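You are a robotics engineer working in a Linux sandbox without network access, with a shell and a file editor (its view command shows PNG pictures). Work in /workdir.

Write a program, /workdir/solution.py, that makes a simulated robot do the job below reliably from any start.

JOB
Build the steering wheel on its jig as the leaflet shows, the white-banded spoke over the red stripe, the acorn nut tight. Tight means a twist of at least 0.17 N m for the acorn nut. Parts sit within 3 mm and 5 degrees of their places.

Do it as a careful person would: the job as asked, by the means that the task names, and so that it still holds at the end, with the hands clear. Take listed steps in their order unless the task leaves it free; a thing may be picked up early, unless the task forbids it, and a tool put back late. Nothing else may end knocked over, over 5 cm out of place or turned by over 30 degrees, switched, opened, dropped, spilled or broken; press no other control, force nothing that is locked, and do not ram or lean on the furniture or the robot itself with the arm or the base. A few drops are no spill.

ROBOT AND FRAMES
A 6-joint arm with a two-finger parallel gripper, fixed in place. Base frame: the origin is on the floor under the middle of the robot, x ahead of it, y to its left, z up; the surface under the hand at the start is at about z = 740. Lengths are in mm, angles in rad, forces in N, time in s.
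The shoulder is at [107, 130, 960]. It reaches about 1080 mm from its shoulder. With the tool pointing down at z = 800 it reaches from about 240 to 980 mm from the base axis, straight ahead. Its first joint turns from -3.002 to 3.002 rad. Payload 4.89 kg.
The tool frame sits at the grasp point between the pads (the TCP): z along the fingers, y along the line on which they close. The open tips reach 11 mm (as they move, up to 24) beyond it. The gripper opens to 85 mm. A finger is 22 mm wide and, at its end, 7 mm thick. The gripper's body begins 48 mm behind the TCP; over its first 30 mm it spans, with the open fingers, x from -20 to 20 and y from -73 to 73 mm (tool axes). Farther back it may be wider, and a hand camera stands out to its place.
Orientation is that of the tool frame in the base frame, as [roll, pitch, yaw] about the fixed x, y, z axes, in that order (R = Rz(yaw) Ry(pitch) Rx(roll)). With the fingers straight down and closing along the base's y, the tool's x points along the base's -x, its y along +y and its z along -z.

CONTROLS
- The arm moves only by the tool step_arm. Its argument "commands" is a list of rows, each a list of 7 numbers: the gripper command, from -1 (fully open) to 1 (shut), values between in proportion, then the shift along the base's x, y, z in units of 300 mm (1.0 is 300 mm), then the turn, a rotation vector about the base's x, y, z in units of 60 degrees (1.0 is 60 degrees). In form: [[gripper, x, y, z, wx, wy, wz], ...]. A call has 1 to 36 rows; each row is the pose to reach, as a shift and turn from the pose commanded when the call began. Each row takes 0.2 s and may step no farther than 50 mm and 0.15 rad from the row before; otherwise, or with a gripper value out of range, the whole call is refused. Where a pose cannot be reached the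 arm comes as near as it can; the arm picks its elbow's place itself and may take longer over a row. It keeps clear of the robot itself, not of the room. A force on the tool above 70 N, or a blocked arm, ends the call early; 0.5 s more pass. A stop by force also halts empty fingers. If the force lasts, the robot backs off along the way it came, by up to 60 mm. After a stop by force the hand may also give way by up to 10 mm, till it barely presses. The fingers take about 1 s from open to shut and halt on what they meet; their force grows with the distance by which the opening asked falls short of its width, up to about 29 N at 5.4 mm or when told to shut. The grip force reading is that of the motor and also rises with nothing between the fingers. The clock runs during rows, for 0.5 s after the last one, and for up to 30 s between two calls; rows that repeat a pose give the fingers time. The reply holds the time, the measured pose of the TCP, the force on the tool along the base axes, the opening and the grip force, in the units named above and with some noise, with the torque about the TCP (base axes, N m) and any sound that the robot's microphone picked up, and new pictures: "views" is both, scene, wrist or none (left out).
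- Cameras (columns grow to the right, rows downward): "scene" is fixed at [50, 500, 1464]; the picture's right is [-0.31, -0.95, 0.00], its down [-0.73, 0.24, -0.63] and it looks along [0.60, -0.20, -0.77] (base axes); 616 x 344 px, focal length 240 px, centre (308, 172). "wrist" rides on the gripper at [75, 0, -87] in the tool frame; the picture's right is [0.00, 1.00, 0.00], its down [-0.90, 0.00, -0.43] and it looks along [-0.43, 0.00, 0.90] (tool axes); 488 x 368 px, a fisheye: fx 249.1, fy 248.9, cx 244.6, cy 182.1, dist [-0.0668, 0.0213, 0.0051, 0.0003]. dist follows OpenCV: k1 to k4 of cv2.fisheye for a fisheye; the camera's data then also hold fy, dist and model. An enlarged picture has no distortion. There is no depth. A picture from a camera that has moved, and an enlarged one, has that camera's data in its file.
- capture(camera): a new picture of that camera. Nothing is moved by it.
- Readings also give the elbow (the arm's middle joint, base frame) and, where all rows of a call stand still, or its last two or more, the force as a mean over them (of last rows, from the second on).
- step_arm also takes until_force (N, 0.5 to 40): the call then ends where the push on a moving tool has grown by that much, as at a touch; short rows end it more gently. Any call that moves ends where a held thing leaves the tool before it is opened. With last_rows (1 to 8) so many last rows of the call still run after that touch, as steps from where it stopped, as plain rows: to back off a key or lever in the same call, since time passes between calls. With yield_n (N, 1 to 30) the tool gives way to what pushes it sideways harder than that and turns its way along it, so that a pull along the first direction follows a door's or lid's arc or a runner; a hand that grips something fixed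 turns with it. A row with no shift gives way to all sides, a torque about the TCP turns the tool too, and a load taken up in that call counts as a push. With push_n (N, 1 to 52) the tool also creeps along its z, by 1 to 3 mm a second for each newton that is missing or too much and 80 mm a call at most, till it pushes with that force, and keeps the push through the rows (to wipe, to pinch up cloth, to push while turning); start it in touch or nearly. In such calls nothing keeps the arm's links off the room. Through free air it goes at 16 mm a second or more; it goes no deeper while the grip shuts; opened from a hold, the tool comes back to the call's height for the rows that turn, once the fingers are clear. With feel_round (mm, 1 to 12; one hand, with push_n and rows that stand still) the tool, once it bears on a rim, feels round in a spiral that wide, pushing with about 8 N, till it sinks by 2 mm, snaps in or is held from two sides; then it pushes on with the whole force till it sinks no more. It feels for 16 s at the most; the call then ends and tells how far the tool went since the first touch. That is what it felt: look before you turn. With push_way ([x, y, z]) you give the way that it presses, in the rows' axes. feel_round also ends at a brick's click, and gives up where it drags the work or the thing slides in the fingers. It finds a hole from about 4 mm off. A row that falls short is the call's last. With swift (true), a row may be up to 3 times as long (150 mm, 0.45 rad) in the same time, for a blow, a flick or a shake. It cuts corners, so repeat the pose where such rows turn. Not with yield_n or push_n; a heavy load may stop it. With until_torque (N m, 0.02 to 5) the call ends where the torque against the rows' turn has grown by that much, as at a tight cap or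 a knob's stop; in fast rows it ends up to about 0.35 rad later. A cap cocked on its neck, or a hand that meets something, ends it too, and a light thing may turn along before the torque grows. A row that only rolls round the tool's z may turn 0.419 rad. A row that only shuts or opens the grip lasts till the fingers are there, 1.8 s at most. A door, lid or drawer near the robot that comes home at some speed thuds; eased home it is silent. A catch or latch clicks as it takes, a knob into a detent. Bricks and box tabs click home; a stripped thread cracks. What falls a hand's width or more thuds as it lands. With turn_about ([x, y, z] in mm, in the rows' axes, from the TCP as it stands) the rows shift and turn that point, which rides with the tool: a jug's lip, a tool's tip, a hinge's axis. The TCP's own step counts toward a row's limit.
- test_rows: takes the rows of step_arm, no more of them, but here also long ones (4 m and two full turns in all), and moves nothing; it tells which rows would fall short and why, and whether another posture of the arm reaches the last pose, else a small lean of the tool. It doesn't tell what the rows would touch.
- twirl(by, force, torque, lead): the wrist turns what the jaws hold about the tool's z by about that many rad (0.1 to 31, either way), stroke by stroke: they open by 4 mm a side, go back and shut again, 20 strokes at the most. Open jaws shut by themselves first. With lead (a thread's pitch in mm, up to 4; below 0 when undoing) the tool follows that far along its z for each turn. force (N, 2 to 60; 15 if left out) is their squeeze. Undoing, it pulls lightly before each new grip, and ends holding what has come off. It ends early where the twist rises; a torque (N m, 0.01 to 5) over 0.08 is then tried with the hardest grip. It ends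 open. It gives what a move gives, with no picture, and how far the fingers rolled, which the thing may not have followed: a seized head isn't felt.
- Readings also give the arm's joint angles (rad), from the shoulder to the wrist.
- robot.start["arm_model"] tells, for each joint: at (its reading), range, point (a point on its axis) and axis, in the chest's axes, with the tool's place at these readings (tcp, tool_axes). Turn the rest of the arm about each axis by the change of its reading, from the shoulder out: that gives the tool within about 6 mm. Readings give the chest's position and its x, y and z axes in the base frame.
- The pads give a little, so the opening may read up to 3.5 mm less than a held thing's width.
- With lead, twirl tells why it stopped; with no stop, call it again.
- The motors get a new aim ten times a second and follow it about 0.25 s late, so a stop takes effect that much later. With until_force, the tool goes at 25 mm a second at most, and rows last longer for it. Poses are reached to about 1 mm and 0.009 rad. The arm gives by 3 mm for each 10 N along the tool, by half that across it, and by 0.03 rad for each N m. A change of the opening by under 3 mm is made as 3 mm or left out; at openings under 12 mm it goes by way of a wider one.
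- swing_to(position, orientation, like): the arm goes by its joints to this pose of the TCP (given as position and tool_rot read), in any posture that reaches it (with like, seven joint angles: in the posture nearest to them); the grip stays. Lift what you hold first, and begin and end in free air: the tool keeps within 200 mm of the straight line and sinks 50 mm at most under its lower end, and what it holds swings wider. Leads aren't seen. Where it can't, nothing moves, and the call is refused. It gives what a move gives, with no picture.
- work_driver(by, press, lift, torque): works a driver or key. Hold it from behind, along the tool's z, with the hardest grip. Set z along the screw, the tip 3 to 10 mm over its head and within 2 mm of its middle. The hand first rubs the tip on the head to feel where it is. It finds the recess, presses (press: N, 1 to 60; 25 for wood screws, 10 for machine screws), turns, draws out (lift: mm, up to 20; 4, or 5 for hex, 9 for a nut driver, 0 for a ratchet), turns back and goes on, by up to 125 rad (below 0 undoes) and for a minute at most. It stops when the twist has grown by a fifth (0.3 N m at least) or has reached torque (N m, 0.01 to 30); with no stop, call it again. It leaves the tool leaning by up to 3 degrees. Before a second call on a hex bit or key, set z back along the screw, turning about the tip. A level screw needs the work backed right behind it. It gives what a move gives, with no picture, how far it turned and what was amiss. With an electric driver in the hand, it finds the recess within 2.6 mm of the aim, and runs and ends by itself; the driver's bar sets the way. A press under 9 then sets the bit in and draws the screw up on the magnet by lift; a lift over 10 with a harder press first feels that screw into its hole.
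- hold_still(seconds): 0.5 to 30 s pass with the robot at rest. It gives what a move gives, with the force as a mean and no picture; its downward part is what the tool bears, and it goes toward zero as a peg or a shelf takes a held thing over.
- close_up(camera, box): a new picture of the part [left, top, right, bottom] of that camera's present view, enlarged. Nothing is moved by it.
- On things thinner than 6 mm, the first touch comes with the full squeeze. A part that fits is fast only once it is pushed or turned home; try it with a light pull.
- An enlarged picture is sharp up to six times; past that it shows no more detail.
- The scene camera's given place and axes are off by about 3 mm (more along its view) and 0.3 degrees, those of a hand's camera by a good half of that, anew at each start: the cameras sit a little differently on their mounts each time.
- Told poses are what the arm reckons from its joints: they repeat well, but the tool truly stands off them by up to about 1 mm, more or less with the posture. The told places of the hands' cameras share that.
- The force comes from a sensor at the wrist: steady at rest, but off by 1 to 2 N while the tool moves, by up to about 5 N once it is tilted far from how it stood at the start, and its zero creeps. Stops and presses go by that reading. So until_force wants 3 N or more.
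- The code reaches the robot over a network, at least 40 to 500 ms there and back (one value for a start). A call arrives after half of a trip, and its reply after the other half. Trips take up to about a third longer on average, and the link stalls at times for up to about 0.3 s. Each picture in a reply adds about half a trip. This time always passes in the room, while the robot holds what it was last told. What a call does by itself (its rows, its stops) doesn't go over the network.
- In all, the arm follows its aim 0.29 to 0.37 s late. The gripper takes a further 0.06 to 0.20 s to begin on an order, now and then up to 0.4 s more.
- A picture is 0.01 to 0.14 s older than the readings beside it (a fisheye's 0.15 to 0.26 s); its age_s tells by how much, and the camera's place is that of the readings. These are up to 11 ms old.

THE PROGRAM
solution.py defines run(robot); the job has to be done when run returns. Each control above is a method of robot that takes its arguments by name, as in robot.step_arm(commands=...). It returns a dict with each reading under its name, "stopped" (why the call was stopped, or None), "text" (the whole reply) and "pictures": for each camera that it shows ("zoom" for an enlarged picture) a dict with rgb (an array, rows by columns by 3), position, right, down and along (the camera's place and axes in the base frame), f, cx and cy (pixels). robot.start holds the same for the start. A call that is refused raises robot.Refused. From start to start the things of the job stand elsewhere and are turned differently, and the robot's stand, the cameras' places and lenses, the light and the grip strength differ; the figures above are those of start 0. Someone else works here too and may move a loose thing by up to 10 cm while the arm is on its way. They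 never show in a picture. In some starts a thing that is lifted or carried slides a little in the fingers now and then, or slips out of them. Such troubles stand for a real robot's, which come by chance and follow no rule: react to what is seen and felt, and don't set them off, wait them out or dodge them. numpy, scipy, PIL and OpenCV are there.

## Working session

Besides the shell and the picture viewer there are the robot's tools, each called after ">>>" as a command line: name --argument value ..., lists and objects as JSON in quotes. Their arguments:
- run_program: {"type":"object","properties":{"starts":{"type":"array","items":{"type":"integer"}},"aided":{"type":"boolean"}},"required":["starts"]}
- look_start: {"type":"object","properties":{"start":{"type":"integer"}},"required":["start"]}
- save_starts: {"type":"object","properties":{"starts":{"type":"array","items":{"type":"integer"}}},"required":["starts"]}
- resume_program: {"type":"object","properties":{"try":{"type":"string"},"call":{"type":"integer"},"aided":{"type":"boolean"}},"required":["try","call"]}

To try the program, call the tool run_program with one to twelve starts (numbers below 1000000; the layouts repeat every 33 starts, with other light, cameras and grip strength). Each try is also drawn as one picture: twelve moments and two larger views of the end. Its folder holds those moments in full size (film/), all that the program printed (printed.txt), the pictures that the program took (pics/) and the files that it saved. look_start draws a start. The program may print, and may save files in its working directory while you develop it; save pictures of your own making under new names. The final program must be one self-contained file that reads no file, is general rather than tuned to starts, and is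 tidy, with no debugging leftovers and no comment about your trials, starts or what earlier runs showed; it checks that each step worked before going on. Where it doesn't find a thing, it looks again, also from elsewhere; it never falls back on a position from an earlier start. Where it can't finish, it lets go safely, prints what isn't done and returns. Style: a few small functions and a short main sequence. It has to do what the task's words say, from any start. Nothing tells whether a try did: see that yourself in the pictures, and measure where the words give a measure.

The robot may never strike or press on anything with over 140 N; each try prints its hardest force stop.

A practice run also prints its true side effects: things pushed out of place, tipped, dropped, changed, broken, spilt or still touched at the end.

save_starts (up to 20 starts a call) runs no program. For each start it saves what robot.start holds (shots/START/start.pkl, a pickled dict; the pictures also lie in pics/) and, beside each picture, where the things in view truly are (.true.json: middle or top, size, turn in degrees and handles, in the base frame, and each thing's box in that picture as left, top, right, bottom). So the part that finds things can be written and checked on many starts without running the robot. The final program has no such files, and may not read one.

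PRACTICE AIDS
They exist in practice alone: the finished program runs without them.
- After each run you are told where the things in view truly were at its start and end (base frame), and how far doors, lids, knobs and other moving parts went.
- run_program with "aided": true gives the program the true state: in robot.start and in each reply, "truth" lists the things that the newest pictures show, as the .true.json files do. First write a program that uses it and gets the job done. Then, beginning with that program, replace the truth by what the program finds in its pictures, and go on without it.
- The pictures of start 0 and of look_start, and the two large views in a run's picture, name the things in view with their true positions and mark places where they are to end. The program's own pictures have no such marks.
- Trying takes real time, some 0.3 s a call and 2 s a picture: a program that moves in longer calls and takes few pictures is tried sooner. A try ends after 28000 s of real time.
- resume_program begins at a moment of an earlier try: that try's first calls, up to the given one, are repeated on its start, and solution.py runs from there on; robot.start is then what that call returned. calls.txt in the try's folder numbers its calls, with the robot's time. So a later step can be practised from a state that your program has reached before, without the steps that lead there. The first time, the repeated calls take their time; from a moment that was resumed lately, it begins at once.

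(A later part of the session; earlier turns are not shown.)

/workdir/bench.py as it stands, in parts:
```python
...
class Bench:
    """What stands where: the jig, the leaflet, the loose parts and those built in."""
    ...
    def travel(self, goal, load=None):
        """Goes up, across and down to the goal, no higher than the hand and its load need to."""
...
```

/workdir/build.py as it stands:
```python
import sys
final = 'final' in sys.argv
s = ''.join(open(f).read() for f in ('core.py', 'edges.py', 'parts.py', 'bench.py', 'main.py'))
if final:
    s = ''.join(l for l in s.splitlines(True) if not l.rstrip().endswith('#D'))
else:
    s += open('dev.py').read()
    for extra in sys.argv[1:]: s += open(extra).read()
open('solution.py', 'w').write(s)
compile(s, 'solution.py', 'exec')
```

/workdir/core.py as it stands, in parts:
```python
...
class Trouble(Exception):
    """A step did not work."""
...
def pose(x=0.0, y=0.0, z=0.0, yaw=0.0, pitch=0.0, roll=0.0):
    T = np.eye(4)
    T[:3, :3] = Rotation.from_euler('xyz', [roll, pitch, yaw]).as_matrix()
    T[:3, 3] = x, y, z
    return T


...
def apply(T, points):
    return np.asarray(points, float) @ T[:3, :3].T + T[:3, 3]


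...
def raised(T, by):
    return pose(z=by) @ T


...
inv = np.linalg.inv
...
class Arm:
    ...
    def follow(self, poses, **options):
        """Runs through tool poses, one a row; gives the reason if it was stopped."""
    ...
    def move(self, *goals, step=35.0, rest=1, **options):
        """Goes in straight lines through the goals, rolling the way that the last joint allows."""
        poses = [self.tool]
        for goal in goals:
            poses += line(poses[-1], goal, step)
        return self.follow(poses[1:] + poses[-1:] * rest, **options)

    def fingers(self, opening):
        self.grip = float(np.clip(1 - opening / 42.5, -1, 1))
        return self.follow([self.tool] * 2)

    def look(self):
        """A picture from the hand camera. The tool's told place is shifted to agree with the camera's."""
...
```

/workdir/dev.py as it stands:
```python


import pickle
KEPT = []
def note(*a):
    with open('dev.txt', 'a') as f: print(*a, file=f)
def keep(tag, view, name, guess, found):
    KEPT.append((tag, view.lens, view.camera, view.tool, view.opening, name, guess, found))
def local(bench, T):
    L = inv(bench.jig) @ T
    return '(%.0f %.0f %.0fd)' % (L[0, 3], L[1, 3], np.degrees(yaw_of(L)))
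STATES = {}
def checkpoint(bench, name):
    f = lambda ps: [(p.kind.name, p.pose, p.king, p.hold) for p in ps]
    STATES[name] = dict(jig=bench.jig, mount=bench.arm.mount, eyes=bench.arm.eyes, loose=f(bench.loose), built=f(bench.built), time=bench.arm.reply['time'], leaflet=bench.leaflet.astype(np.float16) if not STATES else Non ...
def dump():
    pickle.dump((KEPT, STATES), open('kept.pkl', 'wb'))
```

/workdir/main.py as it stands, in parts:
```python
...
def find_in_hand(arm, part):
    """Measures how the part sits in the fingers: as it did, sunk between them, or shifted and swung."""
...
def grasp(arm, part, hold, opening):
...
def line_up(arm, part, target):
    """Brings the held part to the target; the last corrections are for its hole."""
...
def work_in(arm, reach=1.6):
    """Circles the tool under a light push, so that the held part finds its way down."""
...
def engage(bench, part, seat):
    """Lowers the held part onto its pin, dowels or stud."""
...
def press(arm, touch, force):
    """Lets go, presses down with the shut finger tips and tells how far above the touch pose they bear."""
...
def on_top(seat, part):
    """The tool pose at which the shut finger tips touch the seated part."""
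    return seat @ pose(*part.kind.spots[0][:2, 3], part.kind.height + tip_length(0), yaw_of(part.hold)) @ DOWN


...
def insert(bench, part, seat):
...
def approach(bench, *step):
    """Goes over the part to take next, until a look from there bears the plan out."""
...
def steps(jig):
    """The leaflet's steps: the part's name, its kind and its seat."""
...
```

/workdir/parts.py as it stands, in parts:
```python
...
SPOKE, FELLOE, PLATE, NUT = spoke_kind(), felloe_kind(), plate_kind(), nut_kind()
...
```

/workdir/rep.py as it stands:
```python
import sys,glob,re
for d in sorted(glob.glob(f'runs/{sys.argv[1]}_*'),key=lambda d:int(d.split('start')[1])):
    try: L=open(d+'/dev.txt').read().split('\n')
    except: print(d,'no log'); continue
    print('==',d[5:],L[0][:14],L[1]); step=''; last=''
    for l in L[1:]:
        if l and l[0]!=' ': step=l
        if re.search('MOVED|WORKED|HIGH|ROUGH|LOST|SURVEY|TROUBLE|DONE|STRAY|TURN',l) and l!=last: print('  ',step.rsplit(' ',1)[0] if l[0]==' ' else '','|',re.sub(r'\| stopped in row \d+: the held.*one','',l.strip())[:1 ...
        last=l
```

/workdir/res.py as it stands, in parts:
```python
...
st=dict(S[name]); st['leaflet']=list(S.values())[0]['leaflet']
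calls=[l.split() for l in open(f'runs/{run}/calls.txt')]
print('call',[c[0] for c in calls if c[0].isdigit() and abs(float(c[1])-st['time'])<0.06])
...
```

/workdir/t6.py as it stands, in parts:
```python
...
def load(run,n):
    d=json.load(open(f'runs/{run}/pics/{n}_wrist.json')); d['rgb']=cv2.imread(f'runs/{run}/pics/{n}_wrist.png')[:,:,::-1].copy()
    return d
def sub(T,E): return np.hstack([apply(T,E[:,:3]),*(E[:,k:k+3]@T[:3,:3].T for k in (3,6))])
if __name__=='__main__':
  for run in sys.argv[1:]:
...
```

```bash
cd /workdir && python rep.py 018 | cut -c1-170 | grep -v "ROUGH" | awk '/WORKED/{w++; if(w>60) next} {print}' | head -170
```

```text
== 018_start0 jig share 0.84 jig [581.9 298.3] [-0.1  0.6  0.4] 14
   spoke 6 | in hand [ 0.3 -0.3 10.4] [   0. -189.   -2.] 0.37 0.51 0.79 MOVED
   spoke 6 | in hand [-0.3 -0.  -0.8] [  0. 127.   3.] 0.39 0.84 MOVED
   spoke 6 | pressed 8.5 True HIGH
   spoke 6 | WORKED in [-0.4 -0.1 -0.1] [-0.2, -0.1, 2.3] None
   spoke 6 | pressed 8.6 True HIGH
   spoke 6 | WORKED in [ 0.2 -1.  -8.9] [0.5, 0.0, 4.5] None
   felloe 2 | WORKED in [-0.2 -0.1 -3.3] [0.9, 1.0, 4.9] None
   felloe 3 | in hand [-0.2  0.1  4.1] [-0. -0. -1.] 0.58 0.85 0.85 MOVED
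   felloe 4 | TROUBLE stopped in row 10: the held thing left the tool  (-65 -191 95d) 95 441.4
   felloe 4 | WORKED in [-0.4 -0.3 -4.1] [-2.2, 1.2, 3.2] None
   hub plate | TROUBLE the hub plate is not in the fingers  (139 -239 -150d) 58 572.7
   hub plate | STRAY 15
   hub plate | in hand [ 0.2 -0.   3.7] [0. 1. 0.] 0.42 0.80 0.79 MOVED
   acorn nut | LOST from sight 3 2
   acorn nut | TROUBLE stopped in row 7: the held thing left the tool  (59 -282 53d) 112 667.6
   acorn nut | STRAY 15
    | DONE 876.9
== 018_start2 jig share 0.78 jig [546.8 333.3] [ 1.6  1.5 -1.5] 14
   spoke 4 | pressed 9.0 True HIGH
   spoke 4 | WORKED in [-0.7 -0.1 -8.4] [0.4, 0.8, 1.7] None
    | DONE 763.1
== 018_start3 jig share 0.82 jig [509.9 298.5] [-1.1  1.4 -4.1] 14
   spoke 2 | pressed 8.4 True HIGH
   spoke 2 | WORKED in [ 0.3  0.3 -0.1] [-0.2, 0.0, 2.6] None
   spoke 2 | pressed 8.4 True HIGH
   spoke 2 | WORKED in [ 0.6  0.2 -5. ] [0.5, -0.2, 0.2] None
   spoke 4 | pressed 8.5 True HIGH
   spoke 4 | WORKED in [ 0.1  0.3 -6. ] [-2.3, 0.2, 1.0] None
   spoke 6 | pressed 8.4 True HIGH
   spoke 6 | WORKED in [ 0.  -0.7 -8.5] [-0.8, -0.9, 0.9] None
   felloe 6 | TROUBLE stopped in row 5: the held thing left the tool  (40 -392 36d) 95 592.6
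   felloe 6 | TROUBLE stopped in row 4: the held thing left the tool  (63 -443 166d) 94 618.8
   felloe 6 | pressed 8.9 True HIGH
   felloe 6 | WORKED in [-0.2  0.   0. ] [-0.6, 0.0, 5.5] None
   felloe 6 | pressed 8.8 True HIGH
   felloe 6 | WORKED in [-0.1  0.4  0. ] [-1.8, -0.6, 3.1] None
   felloe 6 | pressed 8.9 True HIGH
   felloe 6 | WORKED in [ 0.1  0.  -0.1] [-0.7, 0.2, 5.0] None
   felloe 6 | pressed 8.8 True HIGH
   felloe 6 | WORKED in [-0.3 -0.1  0. ] [-0.4, 0.0, 3.6] None
   felloe 6 | TROUBLE the felloe does not go home | None (56 -98 30d) 72 735.1
   felloe 6 | in hand [-0.1  0.1  5. ] [-0. -0. -3.] 0.23 0.48 0.48 MOVED
   felloe 6 | pressed 9.1 True HIGH
   felloe 6 | WORKED in [0.  0.1 0. ] [-0.1, -0.5, 3.8] None
   felloe 6 | pressed 9.1 True HIGH
   felloe 6 | WORKED in [-0.5 -0.1  0. ] [-1.8, 0.4, 4.1] None
   felloe 6 | pressed 9.0 True HIGH
   felloe 6 | WORKED in [ 0.  -0.4  0. ] [-0.7, 0.4, 3.0] None
   felloe 6 | pressed 9.0 True HIGH
   felloe 6 | WORKED in [-0.4 -0.1  0.1] [-1.3, 0.7, 3.6] None
   felloe 6 | TROUBLE the felloe does not go home | None (57 -99 30d) 72 858.0
== 018_start4 jig share 0.82 jig [650.8 157.2] [-0.2  1.4  0.1] 14
   felloe 5 | pressed 9.2 True HIGH
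   felloe 5 | TROUBLE the felloe is not in the fingers | None (-57 -99 166d) 72 499.4
   felloe 5 | STRAY 13
   felloe 5 | WORKED in [-0.5 -0.5  0.3] [-1.6, -0.8, 3.4] None
   felloe 5 | WORKED in [-0.4 -0.4  0. ] [0.8, -0.3, 2.2] None
   felloe 5 | WORKED in [ 0.1 -0.3  0. ] [0.0, -1.2, 2.5] None
   felloe 5 | TROUBLE the felloe does not go into its place | None (-57 -98 150d) 78 590.8
   felloe 5 | STRAY 13
   felloe 5 | LOST from sight 3 2
   felloe 5 | WORKED in [-0.4 -0.7  0. ] [0.4, -1.7, 3.7] None
   felloe 5 | WORKED in [ 0.2 -0.1  0. ] [-2.7, -0.6, 5.0] None
   felloe 5 | WORKED in [-0.3 -0.5 -0.2] [-1.0, -1.2, 3.9] None
   felloe 5 | TROUBLE the felloe does not go into its place | None (-57 -97 -30d) 77 686.0
   felloe 5 | WORKED in [-1.  -0.5  0. ] [-2.2, 0.0, 4.3] None
   felloe 5 | WORKED in [-0.3 -0.2  0. ] [-0.7, -0.4, 3.1] None
   felloe 5 | WORKED in [-0.1  0.  -0.1] [-1.2, 0.3, 3.1] None
   felloe 5 | TROUBLE the felloe does not go into its place | None (-57 -99 -30d) 78 765.2
== 018_start5 jig share 0.82 jig [546.4 264.3] [-1.2 -0.3 -0.9] 14
   king spoke | TROUBLE stopped in row 4: the held thing left the tool  (-19 142 175d) 112 61.0
   spoke 2 | pressed 8.7 True HIGH
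   spoke 2 | WORKED in [ 0.1  0.3 -8. ] [-0.6, -0.9, 4.8] None
   spoke 5 | TROUBLE stopped in row 8: the held thing left the tool  (-151 250 -124d) 112 295.6
   spoke 5 | STRAY 15
   spoke 5 | in hand [ 0.2  0.1 -0.6] [-0. 45. -3.] 0.42 0.64 MOVED
   spoke 5 | WORKED in [ 0.1 -0.4 -2. ] [-0.7, -0.5, 4.8] None
   spoke 5 | WORKED in [ 0.3 -0.8 -1.2] [-1.2, -0.3, 3.3] None
   spoke 5 | TROUBLE the spoke does not go into its place | None (-57 -97 60d) 68 356.3
   spoke 5 | STRAY 15
   spoke 5 | WORKED in [ 0.  -0.5 -2.4] [-1.4, -0.7, 3.5] None
   spoke 5 | WORKED in [-0.4 -0.2 -1.8] [-0.3, -0.2, 3.4] None
   spoke 5 | WORKED in [-0.1 -0.7 -1.4] [-0.7, 0.0, 3.1] None
   spoke 5 | in hand [-0.3  0.1  0.2] [-0. 40. -4.] 0.42 0.65 MOVED
   spoke 5 | TROUBLE the spoke does not go into its place | None (-58 -99 60d) 65 438.1
   spoke 5 | STRAY 15
   spoke 5 | pressed 4.8 True HIGH
   spoke 5 | WORKED in [ 0.1 -0.7  0.1] [-1.2, -0.2, 5.2] None
   spoke 5 | pressed 5.0 True HIGH
   spoke 5 | WORKED in [ 0.1 -0.4 -0.1] [-2.9, -0.1, 3.6] None
   spoke 5 | pressed 4.8 True HIGH
   spoke 5 | WORKED in [ 0.1 -0.1 -0.1] [-3.2, 0.1, 3.2] None
   spoke 5 | pressed 4.7 True HIGH
   spoke 5 | WORKED in [ 0.  -0.4 -0.1] [-1.6, -0.3, 2.7] None
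   spoke 5 | TROUBLE the spoke does not go home | None (-57 -99 60d) 59 568.7
== 018_start6 jig share 0.73 jig [651.3 227.9] [ 1.   1.  -0.9] 14
   spoke 5 | in hand [ 0.1 -0.4  4. ] [-0. -1. -0.] 0.47 0.68 0.69 MOVED
   felloe 6 | TROUBLE the felloe does not sit in the fingers as it should | None (-33 -558 -118d) 32 495.6
   felloe 6 | TROUBLE the felloe does not sit in the fingers as it should | None (-30 -555 -112d) 27 528.1
   felloe 6 | TROUBLE the felloe does not sit in the fingers as it should | None (-31 -557 -108d) 28 560.4
   felloe 6 | TROUBLE the felloe does not sit in the fingers as it should | None (-32 -557 -105d) 26 592.7
== 018_start8 jig share 0.85 jig [580.6 157.4] [ 0.7  1.1 -3. ] 14
   spoke 3 | pressed 9.4 True HIGH
   spoke 3 | WORKED in [-0.2 -0.5 -7. ] [-1.0, -1.1, -0.2] None
   felloe 4 | pressed 9.7 True HIGH
   felloe 4 | WORKED in [-0.2 -0.1 -0.1] [-0.4, -1.1, 3.1] None
   felloe 6 | LOST from sight 4 3
   felloe 6 | WORKED in [-0.5 -0.5 -2.1] [-0.2, -0.5, 2.5] None
    | DONE 926.4
== 018_start9 jig share 0.78 jig [579.9 156.5] [-0.3  1.8 -1.6] 14
   spoke 2 | in hand [-0.4  0.1 -2.6] [ -0. -23.  -5.] 0.64 0.84 MOVED
   spoke 6 | TROUBLE the spoke is not in the fingers | None (194 386 41d) 25 303.3
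   spoke 6 | in hand [-0.2 -0.4 -2.4] [ -0. -20.   3.] 0.59 0.83 MOVED
   felloe 3 | pressed 9.4 True HIGH
   felloe 3 | WORKED in [ 0.4 -0.1 -0.2] [-1.7, 2.0, 5.3] None
    | DONE 828.5
== 018_start10 jig share 0.85 jig [545.7 332.7] [-1.  -0.5 -1.9] 14
   king spoke | pressed 8.8 True HIGH
   king spoke | WORKED in [-0.7  0.2 -5.8] [-1.6, 2.1, 1.1] None
   spoke 2 | TROUBLE the spoke is not in the fingers | None (88 258 -79d) 26 109.0
   spoke 2 | pressed 8.4 True HIGH
   spoke 2 | WORKED in [-0.1 -0.6 -5.5] [-0.3, -0.1, 1.1] None
   spoke 5 | TROUBLE stopped in row 5: the held thing left the tool  (126 255 -118d) 112 276.6
   spoke 5 | STRAY 15
   spoke 5 | pressed 8.6 True HIGH
   spoke 5 | WORKED in [ 0.2  0.6 -9.3] [-0.7, -0.4, 5.5] None
   spoke 6 | LOST from sight 10 9
   felloe 2 | TROUBLE stopped in row 6: the held thing left the tool  (-91 -165 89d) 110 463.8
   felloe 2 | pressed 9.3 True HIGH
   felloe 2 | WORKED in [ 0.1  0.  -0.2] [0.1, -2.2, 4.0] None
   felloe 2 | pressed 9.3 True HIGH
   felloe 2 | WORKED in [-0.2  0.  -0.2] [-1.0, -1.0, 4.6] None
   felloe 2 | pressed 9.3 True HIGH
   felloe 2 | WORKED in [-0.3 -0.2 -0.1] [-0.5, 0.0, 2.7] None
   felloe 2 | pressed 9.5 True HIGH
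   felloe 2 | WORKED in [ 0.1  0.1 -0.1] [-1.2, -4.6, 5.0] None
   felloe 2 | TROUBLE the felloe does not go home | None (57 98 -30d) 73 570.5
   felloe 2 | STRAY 13
   felloe 6 | SURVEY
   felloe 6 | pressed 8.9 True HIGH
   felloe 6 | WORKED in [ 0.1 -0.1 -0.1] [-4.8, 1.5, 2.6] None
   felloe 6 | pressed 8.9 True HIGH
   felloe 6 | WORKED in [-0.1 -0.1 -0.2] [-3.7, 1.0, 4.2] None
   felloe 6 | pressed 8.9 True HIGH
   felloe 6 | WORKED in [ 0.   0.  -0.1] [-4.6, 1.5, 4.8] None
   felloe 6 | pressed 9.0 True HIGH
   felloe 6 | WORKED in [-0.2 -0.4 -0.1] [-3.5, 1.2, 3.2] None
   felloe 6 | TROUBLE the felloe does not go home | None (57 -98 -150d) 72 859.3
   felloe 6 | STRAY 15
   felloe 6 | TROUBLE the acorn nut is not in the fingers  (-80 -220 168d) 55 1000.8
   felloe 6 | STRAY 16
   felloe 6 | pressed 9.5 True HIGH
   felloe 6 | WORKED in [-0.2 -0.1  0. ] [-1.1, 0.0, 2.4] None
   felloe 6 | pressed 9.3 True HIGH
   felloe 6 | WORKED in [-0.2 -0.2 -0.1] [-0.6, -0.3, 4.5] None
   felloe 6 | pressed 9.2 True HIGH
   felloe 6 | WORKED in [ 0.1 -0.1 -0.1] [-1.7, -0.1, 4.3] None
   felloe 6 | pressed 9.5 True HIGH
   felloe 6 | WORKED in [ 0.   0.2 -0.1] [-1.0, -0.1, 3.9] None
   felloe 6 | TROUBLE the felloe does not go home | None (57 -99 30d) 72 1109.7
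   felloe 6 | STRAY 16
   felloe 6 | in hand [-0.4  0.3  9.6] [ 0. -1. -2.] 0.22 0.46 0.47 MOVED
   felloe 6 | pressed 9.1 True HIGH
   felloe 6 | WORKED in [ 0.4 -0.1 -0.1] [-0.9, 0.0, 4.0] None
   felloe 6 | pressed 9.2 True HIGH
   felloe 6 | WORKED in [-0.2  0.1  0. ] [-0.8, 0.5, 2.8] None
   felloe 6 | pressed 9.1 True HIGH
   felloe 6 | WORKED in [ 0.   0.  -0.1] [-0.9, 0.5, 4.4] None
   felloe 6 | pressed 9.2 True HIGH
```

```bash
cd /workdir && python rep.py 018 | cut -c1-170 | grep -v "ROUGH\|WORKED" | sed -n '/start11/,$p'; python -c "
import json;print(json.load(open('runs/018_start3/pics/002_wrist.json')).keys())"; ls runs/018_start3/pics | grep png | wc -l; grep -c capture runs/018_start3/calls.txt; ls runs/018_start3/pics | tail -3; grep capture runs/018_start3/calls.txt | tail -2
```

```text
== 018_start11 jig share 0.80 jig [581.8 298.9] [ 1.9  0.9 -1.6] 14
   king spoke | in hand [0.7 0.1 6.9] [   0. -193.   -3.] 0.33 0.54 0.80 MOVED
   spoke 2 | pressed 8.2 True HIGH
   spoke 6 | TROUBLE the hub plate is not in the fingers  (39 -194 59d) 58 334.3
    | DONE 898.8
== 018_start12 jig share 0.84 jig [652.6 369.7] [-1.2  0.6 -4. ] 14
   spoke 2 | pressed 8.1 True HIGH
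   spoke 2 | pressed 8.4 True HIGH
   spoke 6 | in hand [-0.2  0.1 -2.9] [ 0. 12.  1.] 0.56 0.81 MOVED
    | DONE 802.1
== 018_start13 jig share 0.85 jig [616.9 332.9] [ 1.2 -0.6 -1. ] 14
   king spoke | pressed 8.9 True HIGH
   spoke 3 | pressed 8.9 True HIGH
   spoke 3 | pressed 8.9 True HIGH
   spoke 3 | pressed 8.9 True HIGH
   spoke 3 | pressed 9.1 True HIGH
   spoke 3 | TROUBLE the spoke does not go home | None (-56 99 -60d) 63 218.1
dict_keys(['position', 'right', 'down', 'along', 'f', 'cx', 'cy', 'fy', 'dist', 'model', 'age_s'])
78
76
459_wrist.png
462_wrist.json
462_wrist.png
411 778.5 s capture
414 782.3 s capture
```

```bash
cd /workdir && cat > pic.py <<'EOF'
"""pic.py RUN:time[+k] ... -> m.png (k-th capture after that time)"""
import sys,glob,cv2,json,numpy as np
def after(run,t,k=0):
    ts=[float(l.split()[1]) for l in open(f'runs/{run}/calls.txt') if 'capture' in l]
    fs=sorted(glob.glob(f'runs/{run}/pics/*_wrist.png'),key=lambda f:int(f.split('/')[-1].split('_')[0]))[1:]
    i=next(i for i,x in enumerate(ts) if x>t)+k
    return fs[i],ts[i]
if __name__=='__main__':
    ims=[]
    for a in sys.argv[1:]:
        run,t=a.split(':'); t,*k=t.split('+'); f,tt=after(run,float(t),int(k[0]) if k else 0)
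        im=cv2.imread(f); cv2.putText(im,f'{run} {tt}',(5,15),0,.5,(0,255,255)); ims.append(im)
    n=3 if len(ims)>4 else 2
    while len(ims)%n and len(ims)>1: ims.append(ims[0]*0)
    cv2.imwrite('m.png',np.vstack([np.hstack(ims[i:i+n]) for i in range(0,len(ims),n)]))
EOF
python pic.py 018_start3:592.6 018_start3:618.8 018_start10:463.8 018_start5:295.6 018_start0:667.6 018_start0:572.7 018_start5:61 018_start10:276.6 018_start0:441.4
```

```text
(no output)
```

View /workdir/m.png

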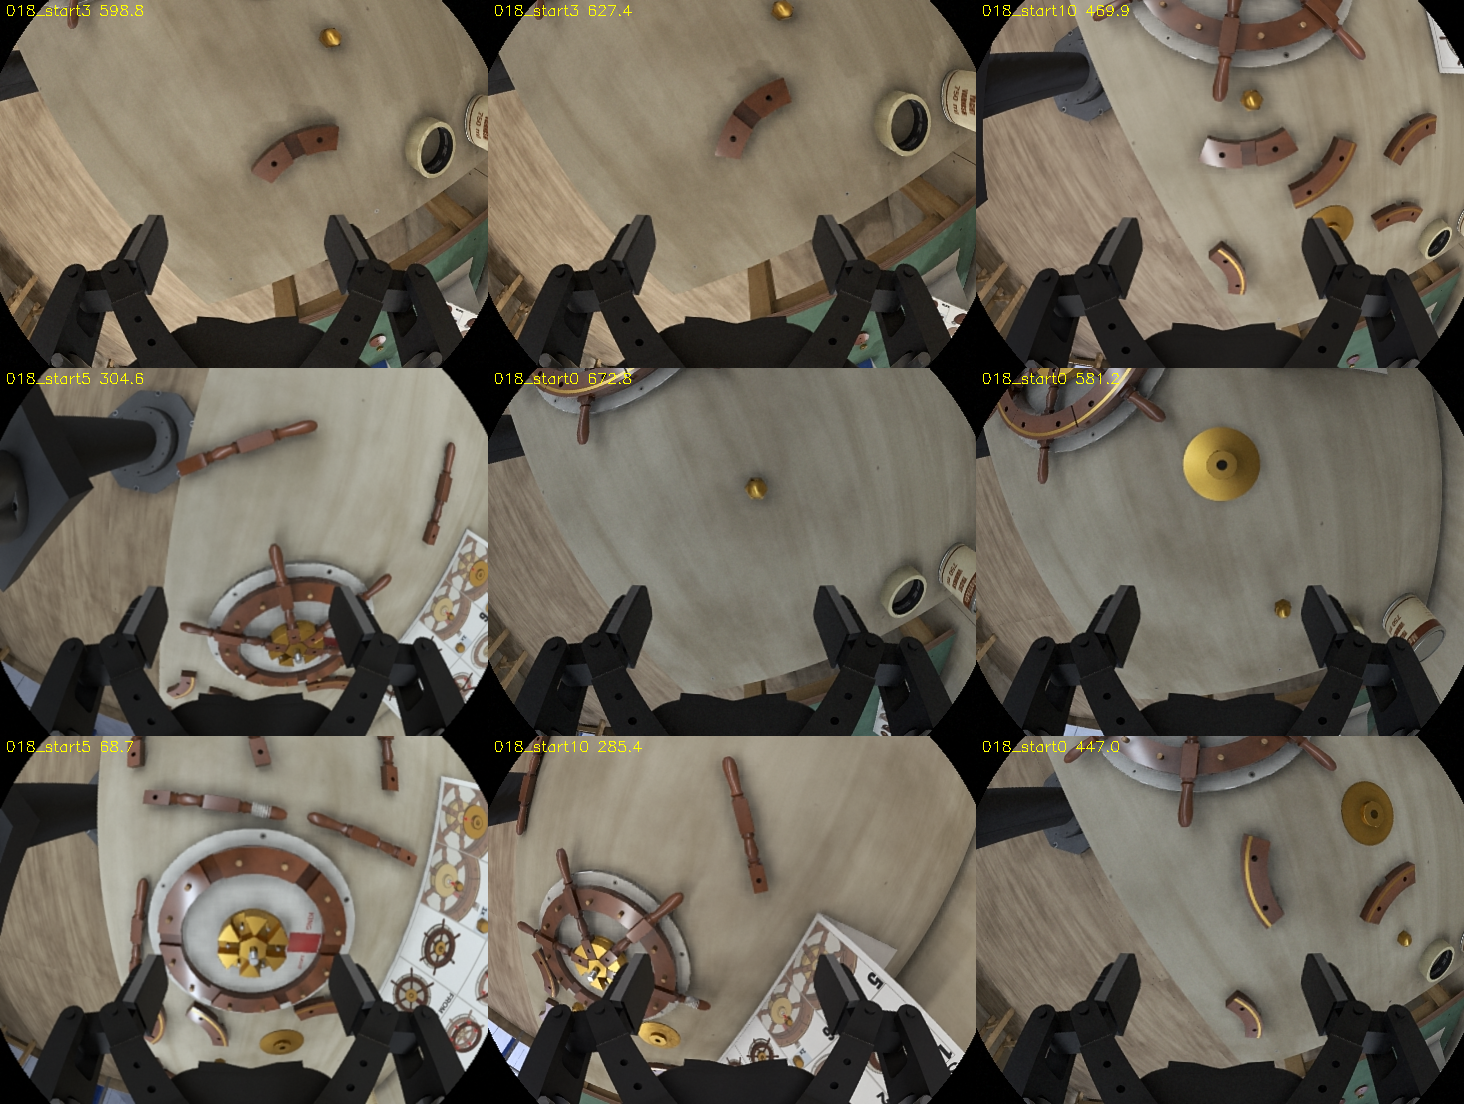

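```bash
cd /workdir && grep -B3 -A3 "felloe is not in the fingers" runs/018_start4/dev.txt | cut -c1-130; echo; sed -n '/^felloe 6/,+7p' runs/018_start6/dev.txt | cut -c1-130; echo; tail -14 runs/018_start13/dev.txt | cut -c1-130; python show.py 018_start6 | tr -d "'" | tail -c 200; python show.py 018_start4 | tr -d "'" | tail -c 900;  python show.py 018_start13 | tr -d "'" | tail -c 100
```

```text
  down [-0.2 -0.2  8.8] True
  in hand [ 0.1 -0.1  0. ] [-0.  0. -1.] 0.87 
  pressed 9.2 True HIGH
  TROUBLE the felloe is not in the fingers | None (-57 -99 166d) 72 499.4
  STRAY 13
 approach felloe (122 -385 100d) ROUGH [ 0.  8. 27.] 50
 approach felloe (122 -386 99d) ROUGH [ 0.  8. 27.] 50

felloe 6 477.0
 approach felloe (-36 -572 152d) ROUGH [  3. -12.  30.] 50
 approach felloe (-36 -570 152d) ROUGH [  3. -12.  30.] 50
  gripped 33.1 [-0.1, 1.9, 0.1] 495.6
  in hand [-0.3 -0.4 -0. ] [ 0. -0. -2.] 0.21 0.24 
  TROUBLE the felloe does not sit in the fingers as it should | None (-33 -558 -118d) 32 495.6
 14
 approach felloe (-36 -568 158d) ROUGH [ -0. -15.  26.] 50

  in hand [-0.1 -0.  -0. ] [ 0. -0. -1.] 0.82 
  in hand [-0.2 -0.  -0. ] [0. 0. 1.] 0.80 
  down [0.1 0.3 9.1] True
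  in hand [ 0.2  0.1 -0. ] [ 0. -0. -1.] 0.80 
  pressed 8.9 True HIGH
  WORKED in [-0.2 -0.2  0. ] [1.7, 1.2, 4.2] None
  pressed 8.9 True HIGH
  WORKED in [-0.1  0.1 -0.1] [0.2, 0.2, 4.8] None
  pressed 8.9 True HIGH
  WORKED in [-0.2 -0.1 -0.1] [0.0, 0.7, 3.9] None
  pressed 9.1 True HIGH
  WORKED in [ 0.2  0.3 -0.1] [0.1, 0.0, 4.6] None
  TROUBLE the spoke does not go home | None (-56 99 -60d) 63 218.1
  set down at (100 220 149d)
d, fe), (25, hand, fe), (26, hand, fe), (27, hand, fe), (28, hand, fe), (29, hand, fe), (30, hand, fe), (31, hand, fe), (32, hand, fe), (33, hand, fe), (34, hand, fe), (35, hand, fe), (36, hand, fe)]
[(0, hand, sp), (1, hand, sp), (2, hand, sp), (3, hand, sp), (4, hand, sp), (5, hand, sp), (6, hand, sp), (7, hand, sp), (8, hand, sp), (9, hand, sp), (10, hand, sp), (11, hand, sp), (12, hand, sp), (13, hand, sp), (14, hand, sp), (15, hand, hu), (16, hand, sp), (17, hand, sp), (18, hand, sp), (19, hand, fe), (20, hand, fe), (21, hand, fe), (22, hand, fe), (23, hand, fe), (24, hand, fe), (25, hand, fe), (26, hand, fe), (27, hand, fe), (28, hand, fe), (29, hand, fe), (30, hand, fe), (31, hand, fe), (32, hand, fe), (33, hand, fe), (34, hand, fe), (35, hand, fe), (36, hand, fe), (37, hand, fe), (38, hand, fe), (39, hand, fe), (40, hand, fe), (41, hand, fe), (42, hand, fe), (43, hand, fe), (44, hand, fe), (45, hand, fe), (46, hand, fe), (47, hand, fe), (48, hand, fe), (49, hand, fe), (50, hand, fe), (51, hand, fe), (52, hand, fe), (53, hand, fe), (54, hand, fe), (55, hand, fe)]
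and, sp), (3, hand, sp), (4, hand, sp), (5, hand, sp), (6, hand, sp), (7, hand, sp), (8, hand, sp)]
```

```bash
cd /workdir && python show.py 018_start13 7 8 && cp m.png a.png && python show.py 018_start6 33 34 && python -c "
import cv2,numpy as np
a,b=cv2.imread('a.png'),cv2.imread('m.png'); cv2.imwrite('m.png',np.vstack([a,b]))"
```

```text
(no output)
```

View /workdir/m.png

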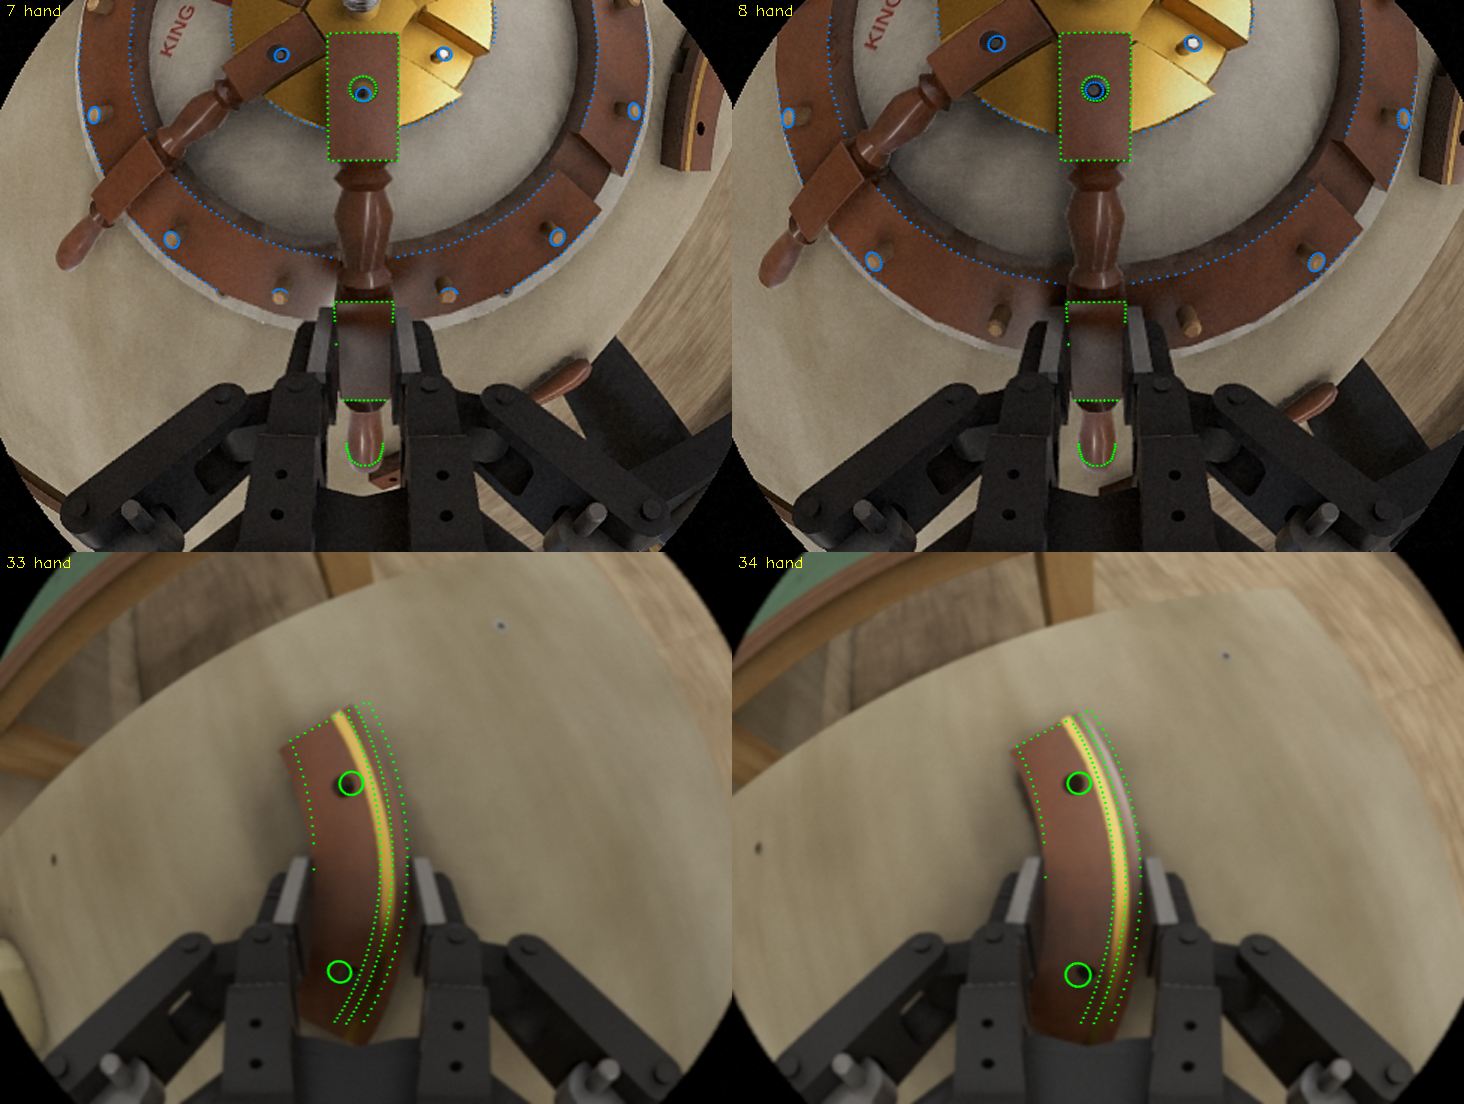

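```bash
cd /workdir && cat > exp_window.py <<'EOF'

def run(robot):
    arm = Arm(robot)
    bench = Bench(arm)
    try:
        SPOKE.floor = 7
        for name, kind, seat in steps(bench.jig)[:3]:
            part, grip, direct = approach(bench, kind, seat, name == 'king spoke')
            grasp(arm, part, *grip)
            bench.travel(raised(seat @ part.hold, 33), part)
            find_in_hand(arm, part)
            note(name)
            for dy in (0, -1.6, -1.2, -0.8, -0.4, 0.4, 0.8, 1.2, 1.6, 0):
                target = seat @ pose(-72) @ pose(yaw=dy / 81) @ pose(72)
                line_up(arm, part, raised(target, 21))
                a = inv(seat) @ arm.tool @ inv(part.hold)
                arm.move(raised(arm.tool, -25), step=3, until_force=5)
                arm.look()
                b = inv(seat) @ arm.tool @ inv(part.hold)
                note('   dy', dy, 'before', apply(a, [[-72, 0, 0], [9, 0, 0]])[:, 1].round(2), 'after', apply(b, [[-72, 0, 0], [9, 0, 0]])[:, 1].round(2), 'z', b[2, 3].round(1), np.round(inv(seat)[:3, :3] @ arm.reply['contact_force'], 1))
                arm.move(raised(seat @ part.hold, 24))
                find_in_hand(arm, part)
            insert(bench, part, seat)
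    finally:
        dump()
EOF
python build.py exp_window.py
```

```text
(no output)
```

>>> run_program --starts '[13,12]'

```text
start 13: the program ran to its end; ended at 382 s after 304 calls; force stops 0; side effects: none; picture: runs/019_start13/film.png
truly, at the start (base frame, mm): king spoke middle [331.0, 530.0, 749.0], turned 138.0 degrees; wheel spoke middle [360.0, 561.0, 749.0], turned 137.0 degrees; wheel spoke middle [461.0, 535.0, 749.0], turned 128.0 degrees; wheel spoke middle [565.0, 599.0, 749.0], turned 140.0 degrees; wheel spoke middle [372.0, 320.0, 749.0], turned -68.0 degrees; wheel spoke middle [263.0, 508.0, 749.0], turned 151.0 degrees; rim felloe middle [691.0, 28.0, 749.0], turned 70.0 degrees; rim felloe middle [799.0, -81.0, 749.0], turned 44.0 degrees; rim felloe middle [574.0, 137.0, 749.0], turned 54.0 degrees; rim felloe middle [906.0, -76.0, 749.0], turned -121.0 degrees; rim felloe middle [804.0, 304.0, 749.0], turned 168.0 degrees; rim felloe middle [896.0, 53.0, 749.0], turned 47.0 degrees; hub plate middle [1048.0, 289.0, 748.0], turned -161.0 degrees; acorn nut middle [925.0, 138.0, 753.0], turned 9.0 degrees
truly, at the end (base frame, mm): king spoke middle [691.0, 408.0, 769.0], turned 45.0 degrees; wheel spoke middle [360.0, 561.0, 749.0], turned 137.0 degrees; wheel spoke middle [589.0, 435.0, 769.0], turned 105.0 degrees; wheel spoke middle [515.0, 361.0, 769.0], turned 165.0 degrees; wheel spoke middle [372.0, 320.0, 749.0], turned -68.0 degrees; wheel spoke middle [263.0, 508.0, 749.0], turned 151.0 degrees; rim felloe middle [691.0, 28.0, 749.0], turned 70.0 degrees; rim felloe middle [799.0, -81.0, 749.0], turned 44.0 degrees; rim felloe middle [574.0, 137.0, 749.0], turned 54.0 degrees; rim felloe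 middle [906.0, -76.0, 749.0], turned -121.0 degrees; rim felloe middle [804.0, 304.0, 749.0], turned 168.0 degrees; rim felloe middle [896.0, 53.0, 749.0], turned 47.0 degrees; hub plate middle [1048.0, 289.0, 748.0], turned -161.0 degrees; leaflet middle [812.0, 625.0, 873.0], turned -57.0 degrees

start 12: the program crashed; ended at 337 s after 274 calls; force stops 0; side effects: wh spoke3 is still touched; picture: runs/019_start12/film.png
truly, at the start (base frame, mm): king spoke middle [495.0, 793.0, 749.0], turned 21.0 degrees; wheel spoke middle [414.0, 656.0, 749.0], turned 116.0 degrees; wheel spoke middle [681.0, 589.0, 749.0], turned -63.0 degrees; wheel spoke middle [534.0, 497.0, 749.0], turned -122.0 degrees; wheel spoke middle [378.0, 407.0, 749.0], turned 146.0 degrees; wheel spoke middle [374.0, 559.0, 749.0], turned 115.0 degrees; rim felloe middle [681.0, 77.0, 749.0], turned 45.0 degrees; rim felloe middle [900.0, -93.0, 749.0], turned 61.0 degrees; rim felloe middle [755.0, 157.0, 749.0], turned 28.0 degrees; rim felloe middle [934.0, 56.0, 749.0], turned 178.0 degrees; rim felloe middle [842.0, 204.0, 749.0], turned 41.0 degrees; rim felloe middle [1061.0, 201.0, 749.0], turned -91.0 degrees; hub plate middle [865.0, 369.0, 748.0], turned -32.0 degrees; acorn nut middle [934.0, 233.0, 753.0], turned -143.0 degrees
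truly, at the end (base frame, mm): king spoke middle [727.0, 443.0, 769.0], turned 45.0 degrees; wheel spoke middle [414.0, 656.0, 749.0], turned 116.0 degrees; wheel spoke middle [625.0, 471.0, 769.0], turned 105.0 degrees; wheel spoke middle [550.0, 396.0, 769.0], turned 165.0 degrees; wheel spoke middle [378.0, 407.0, 749.0], turned 146.0 degrees; wheel spoke middle [374.0, 559.0, 749.0], turned 115.0 degrees; rim felloe middle [681.0, 77.0, 749.0], turned 45.0 degrees; rim felloe middle [900.0, -93.0, 749.0], turned 61.0 degrees; rim felloe middle [755.0, 157.0, 749.0], turned 28.0 degrees; rim felloe middle [934.0, 56.0, 749.0], turned 178.0 degrees; rim felloe middle [842.0, 204.0, 749.0], turned 41.0 degrees; rim felloe middle [1061.0, 201.0, 749.0], turned -91.0 degrees; hub plate middle [865.0, 369.0, 748.0], turned -32.0 degrees; leaflet middle [874.0, 632.0, 873.0], turned -44.0 degrees
Traceback (most recent call last):
  File "solution.py", line 1056, in run
    insert(bench, part, seat)
    ~~~~~~^^^^^^^^^^^^^^^^^^^
  File "solution.py", line 897, in insert
    press_home(arm, part, seat)
    ~~~~~~~~~~^^^^^^^^^^^^^^^^^
  File "solution.py", line 870, in press_home
    check_grip(arm, part)
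    ~~~~~~~~~~^^^^^^^^^^^
  File "solution.py", line 746, in check_grip
    raise Trouble(f'the {part.kind.name} is not in the fingers')
<run_path>.Trouble: the spoke is not in the fingers
```

```bash
cd /workdir && for s in 13 12; do grep -h "dy\|spoke$\|spoke .$\|MOVED\|pressed\|down" runs/019_start$s/dev.txt | cut -c1-110; done
```

```text
king spoke
   dy 0 before [0.03 0.29] after [-0.12  0.14] z 9.6 [ 0.6 -0.1  0.7]
   dy -1.6 before [-0.06 -1.82] after [ 0.03 -1.74] z 9.4 [ 0.4 -0.1  0.5]
   dy -1.2 before [-0.23 -1.23] after [-0.36 -1.37] z 9.3 [-0.4  0.2  0.7]
   dy -0.8 before [ 0.31 -0.08] after [-0.11 -0.5 ] z 2.1 [0.2 0.1 0.9]
   dy -0.4 before [-0.1  -0.38] after [ 0.09 -0.18] z 1.9 [0.8 0.2 0.5]
   dy 0.4 before [-0.58  0.33] after [-0.81 -0.07] z 9.5 [ 0.3 -0.5  0.4]
   dy 0.8 before [0.   0.61] after [-0.11  0.5 ] z 9.5 [ 0.6 -0.2  0.5]
   dy 1.2 before [0.14 1.35] after [-0.33  0.95] z 9.8 [ 0.5 -0.2  0.6]
   dy 1.6 before [0.07 1.85] after [-0.04  1.74] z 9.5 [ 0.5 -0.4  0.9]
   dy 0 before [0.28 0.21] after [0.14 0.07] z 1.9 [0.6 0.1 0.6]
  down [ 0.  -0.8  2.3] True
  pressed 0.5 True 
spoke 2
   dy 0 before [-0.04 -0.22] after [ 0.09 -0.09] z 9.1 [ 0.1 -0.3  0.7]
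   dy -1.6 before [-0.19 -1.79] after [ 0.05 -1.55] z 9.5 [ 0.1 -0.7  0.4]
   dy -1.2 before [-0.37 -1.62] after [-0.58 -1.83] z 12.5 [ 0.5 -0.4  0.6]
  in hand [0.  0.  3.5] [ 0. -0.  1.] 0.48 0.69 0.77 MOVED
   dy -0.8 before [ 0.29 -0.32] after [ 0.17 -0.69] z -1.0 [-0.3 -0.8  0.7]
   dy -0.4 before [-0.31 -0.3 ] after [0.14 0.15] z 8.0 [-0.2 -1.   0.2]
   dy 0.4 before [-0.03  0.05] after [-0.35 -0.27] z 8.3 [-0.2 -0.5  0.5]
   dy 0.8 before [0.66 1.34] after [-0.15  0.53] z 8.3 [-0.1 -0.6  0.3]
   dy 1.2 before [0.15 1.05] after [-0.4  0.5] z 8.2 [-0.  -1.1  0.1]
   dy 1.6 before [0.04 1.66] after [-0.5   1.28] z 8.0 [-0.5 -0.6 -0.1]
   dy 0 before [-0.09 -0.18] after [-0.53 -0.62] z -0.9 [-0.6 -0.3  0.4]
  down [ 0.3 -0.3  8.1] True
  pressed 8.9 True HIGH
  pressed 8.9 True HIGH
  pressed 9.0 True HIGH
  pressed 0.4 True 
spoke 3
   dy 0 before [0.25 0.23] after [-0.68 -0.7 ] z 2.8 [-0.5  0.1  0. ]
   dy -1.6 before [-0.83 -2.09] after [-0.64 -1.9 ] z 9.2 [-0.5  0.2  0. ]
   dy -1.2 before [ 0.38 -1.04] after [ 0.02 -1.41] z 9.0 [-0.3 -0.2  0.2]
   dy -0.8 before [ 0.07 -0.52] after [ 0.21 -0.54] z 2.6 [-0.3  0.   0.6]
   dy -0.4 before [-0.42 -0.5 ] after [-0.17 -0.24] z 2.6 [-0.2  0.3  0.1]
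   dy 0.4 before [0.84 1.12] after [0.08 0.52] z 9.3 [-0.3  0.3 -0.2]
   dy 0.8 before [-0.06  0.65] after [0.24 0.95] z 9.3 [-0.5  0.2  0. ]
   dy 1.2 before [0.19 0.82] after [0.26 0.89] z 9.5 [-0.4  0.5 -0.2]
   dy 1.6 before [0.33 2.3 ] after [-0.18  1.79] z 9.3 [-0.6 -0.4  0.1]
   dy 0 before [-0.34 -0.58] after [0.25 0.17] z 2.6 [-0.5  0.5 -0.2]
  down [ 0.1 -0.4  3.1] True
  pressed 0.2 True 
king spoke
   dy 0 before [0.07 0.6 ] after [0.36 0.73] z 9.4 [ 0.8 -0.2  0.8]
   dy -1.6 before [-0.22 -1.97] after [-0.1  -1.94] z 9.4 [ 1.7 -0.4  0.8]
   dy -1.2 before [ 0.54 -0.43] after [ 0.04 -0.93] z 1.7 [1.2 0.1 1.5]
   dy -0.8 before [-0.07 -0.96] after [-0.04 -0.93] z 1.9 [ 1.2 -0.4  1.3]
   dy -0.4 before [-0.11 -0.25] after [ 0.03 -0.11] z 9.1 [ 0.8 -0.3  1. ]
   dy 0.4 before [-0.42  0.27] after [-0.75 -0.22] z 16.5 [ 1.1 -0.   0.3]
   dy 0.8 before [-0.34  0.7 ] after [0.28 1.16] z 14.0 [1.5 0.2 0. ]
   dy 1.2 before [-0.22  0.57] after [-0.58  0.05] z 14.6 [ 0.6 -0.1  0.1]
  in hand [-0.1  0.   0.1] [-0. 78. -4.] 0.48 0.59 0.72 MOVED
   dy 1.6 before [0.12 1.16] after [0.26 1.3 ] z 8.7 [ 0.4 -0.4  1.5]
   dy 0 before [0.32 0.13] after [0.29 0.1 ] z 2.7 [ 0.8 -0.8  1. ]
  down [ 0.1 -0.4  2.7] True
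  pressed -0.6 True 
spoke 2
   dy 0 before [-0.58 -0.2 ] after [-0.24  0.13] z 2.0 [0.7 0.9 0.5]
   dy -1.6 before [ 0.47 -1.72] after [ 0.41 -1.79] z 9.2 [-0.1 -1.   1.2]
   dy -1.2 before [ 0.17 -1.01] after [ 0.33 -0.85] z 9.1 [ 0.7 -0.4  1.7]
   dy -0.8 before [-0.13 -0.59] after [-0.13 -0.58] z 9.3 [ 0.4 -1.1  1.6]
   dy -0.4 before [0.11 0.23] after [-0.45 -0.33] z 1.8 [ 0.3 -1.2  1.4]
   dy 0.4 before [0.2  0.31] after [0.18 0.28] z 1.6 [ 0.8 -0.4  0.7]
   dy 0.8 before [0.24 1.05] after [0.38 1.19] z 9.4 [ 0.8 -0.3  2. ]
   dy 1.2 before [-0.25  0.59] after [-0.49  0.18] z 15.2 [ 0.1 -0.   0.1]
   dy 1.6 before [0.18 1.62] after [0.23 1.67] z 9.4 [ 0.6 -0.9  1.7]
   dy 0 before [ 0.21 -0.01] after [ 0.17 -0.21] z 9.3 [-0.3 -1.   1.6]
  down [ 0.2 -0.4  1.6] True
  pressed -0.2 True 
spoke 3
   dy 0 before [0.18 0.38] after [0.08 0.28] z 2.2 [-0.7 -0.3  1. ]
   dy -1.6 before [ 0.27 -1.41] after [-0.07 -1.75] z 9.3 [-0.2  0.   1.2]
   dy -1.2 before [-0.12 -1.03] after [ 0.05 -0.86] z 9.5 [-0.5  0.1  1.2]
   dy -0.8 before [ 0.12 -0.82] after [ 0.09 -0.85] z 9.7 [-0.4 -0.1  1.1]
   dy -0.4 before [0.29 0.03] after [-0.02 -0.28] z 9.7 [-1.6 -0.8  0.6]
   dy 0.4 before [0.08 0.58] after [-0.06  0.44] z 2.4 [-0.9 -1.2  2.2]
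   dy 0.8 before [0.34 0.84] after [0.6 1.1] z 9.3 [-1.2 -0.6  0.1]
   dy 1.2 before [0.18 1.37] after [-0.26  0.77] z 9.8 [-1.4 -0.7  1.3]
   dy 1.6 before [-0.05  1.89] after [0.32 2.27] z 9.5 [ 0.1 -0.5  0.9]
   dy 0 before [0.45 0.23] after [ 0.01 -0.21] z 9.5 [-1.1 -1.   1.9]
  down [ 0.2 -0.2  9.9] True
  pressed 7.3 True HIGH
```

```bash
cd /workdir && cat > exp_hang.py <<'EOF'

def shake(arm, touch, part):
    arm.fingers(part.kind.width + 4)
    low = raised(touch, 1.5)
    arm.move(low, step=5, rest=0)
    arm.follow([low @ pose(y=y) for y in (2, 3.5, 3.5, 2, 0, -2, -3.5, -3.5, -2, 0, 0)])
    note('    SHAKEN', arm.reply['stopped'])

def press_home(arm, part, seat):
    touch = on_top(seat, part)
    proud = press(arm, touch, 6)
    for k in range(5):
        if abs(proud) < 1.5:
            return
        if k < 2 or part.kind is FELLOE and k < 3:
            arm.move(raised(arm.tool, -3.5))
            work_in(arm, 3)
        elif part.kind is SPOKE:
            shake(arm, touch, part)
        else:
            arm.fingers(part.kind.width + 10)
            arm.move(raised(touch, proud - 8), step=3, until_force=5)
            arm.fingers(0)
            note('    REGRIP')
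            work_in(arm)
        proud = press(arm, touch, 6)
    raise Trouble('hang')

COUNT = [0]
_insert = insert
def insert(bench, part, seat):
    arm, kind = bench.arm, part.kind
    COUNT[0] += 1
    s = (-1) ** COUNT[0]
    off = seat @ pose(-72) @ pose(yaw=s * 1.2 / 81) @ pose(72) if kind is SPOKE else seat @ pose(y=0.7 * s)
    engage(bench, part, off)
    press_home(arm, part, seat)
    arm.move(raised(arm.tool, 25))
    arm.fingers(85)
    part.pose, part.hold = seat, None
    bench.loose.remove(part)
    bench.built.append(part)

_steps = steps
def steps(jig):
    return _steps(jig)[:12]
EOF
python build.py exp_hang.py
```

```text
(no output)
```

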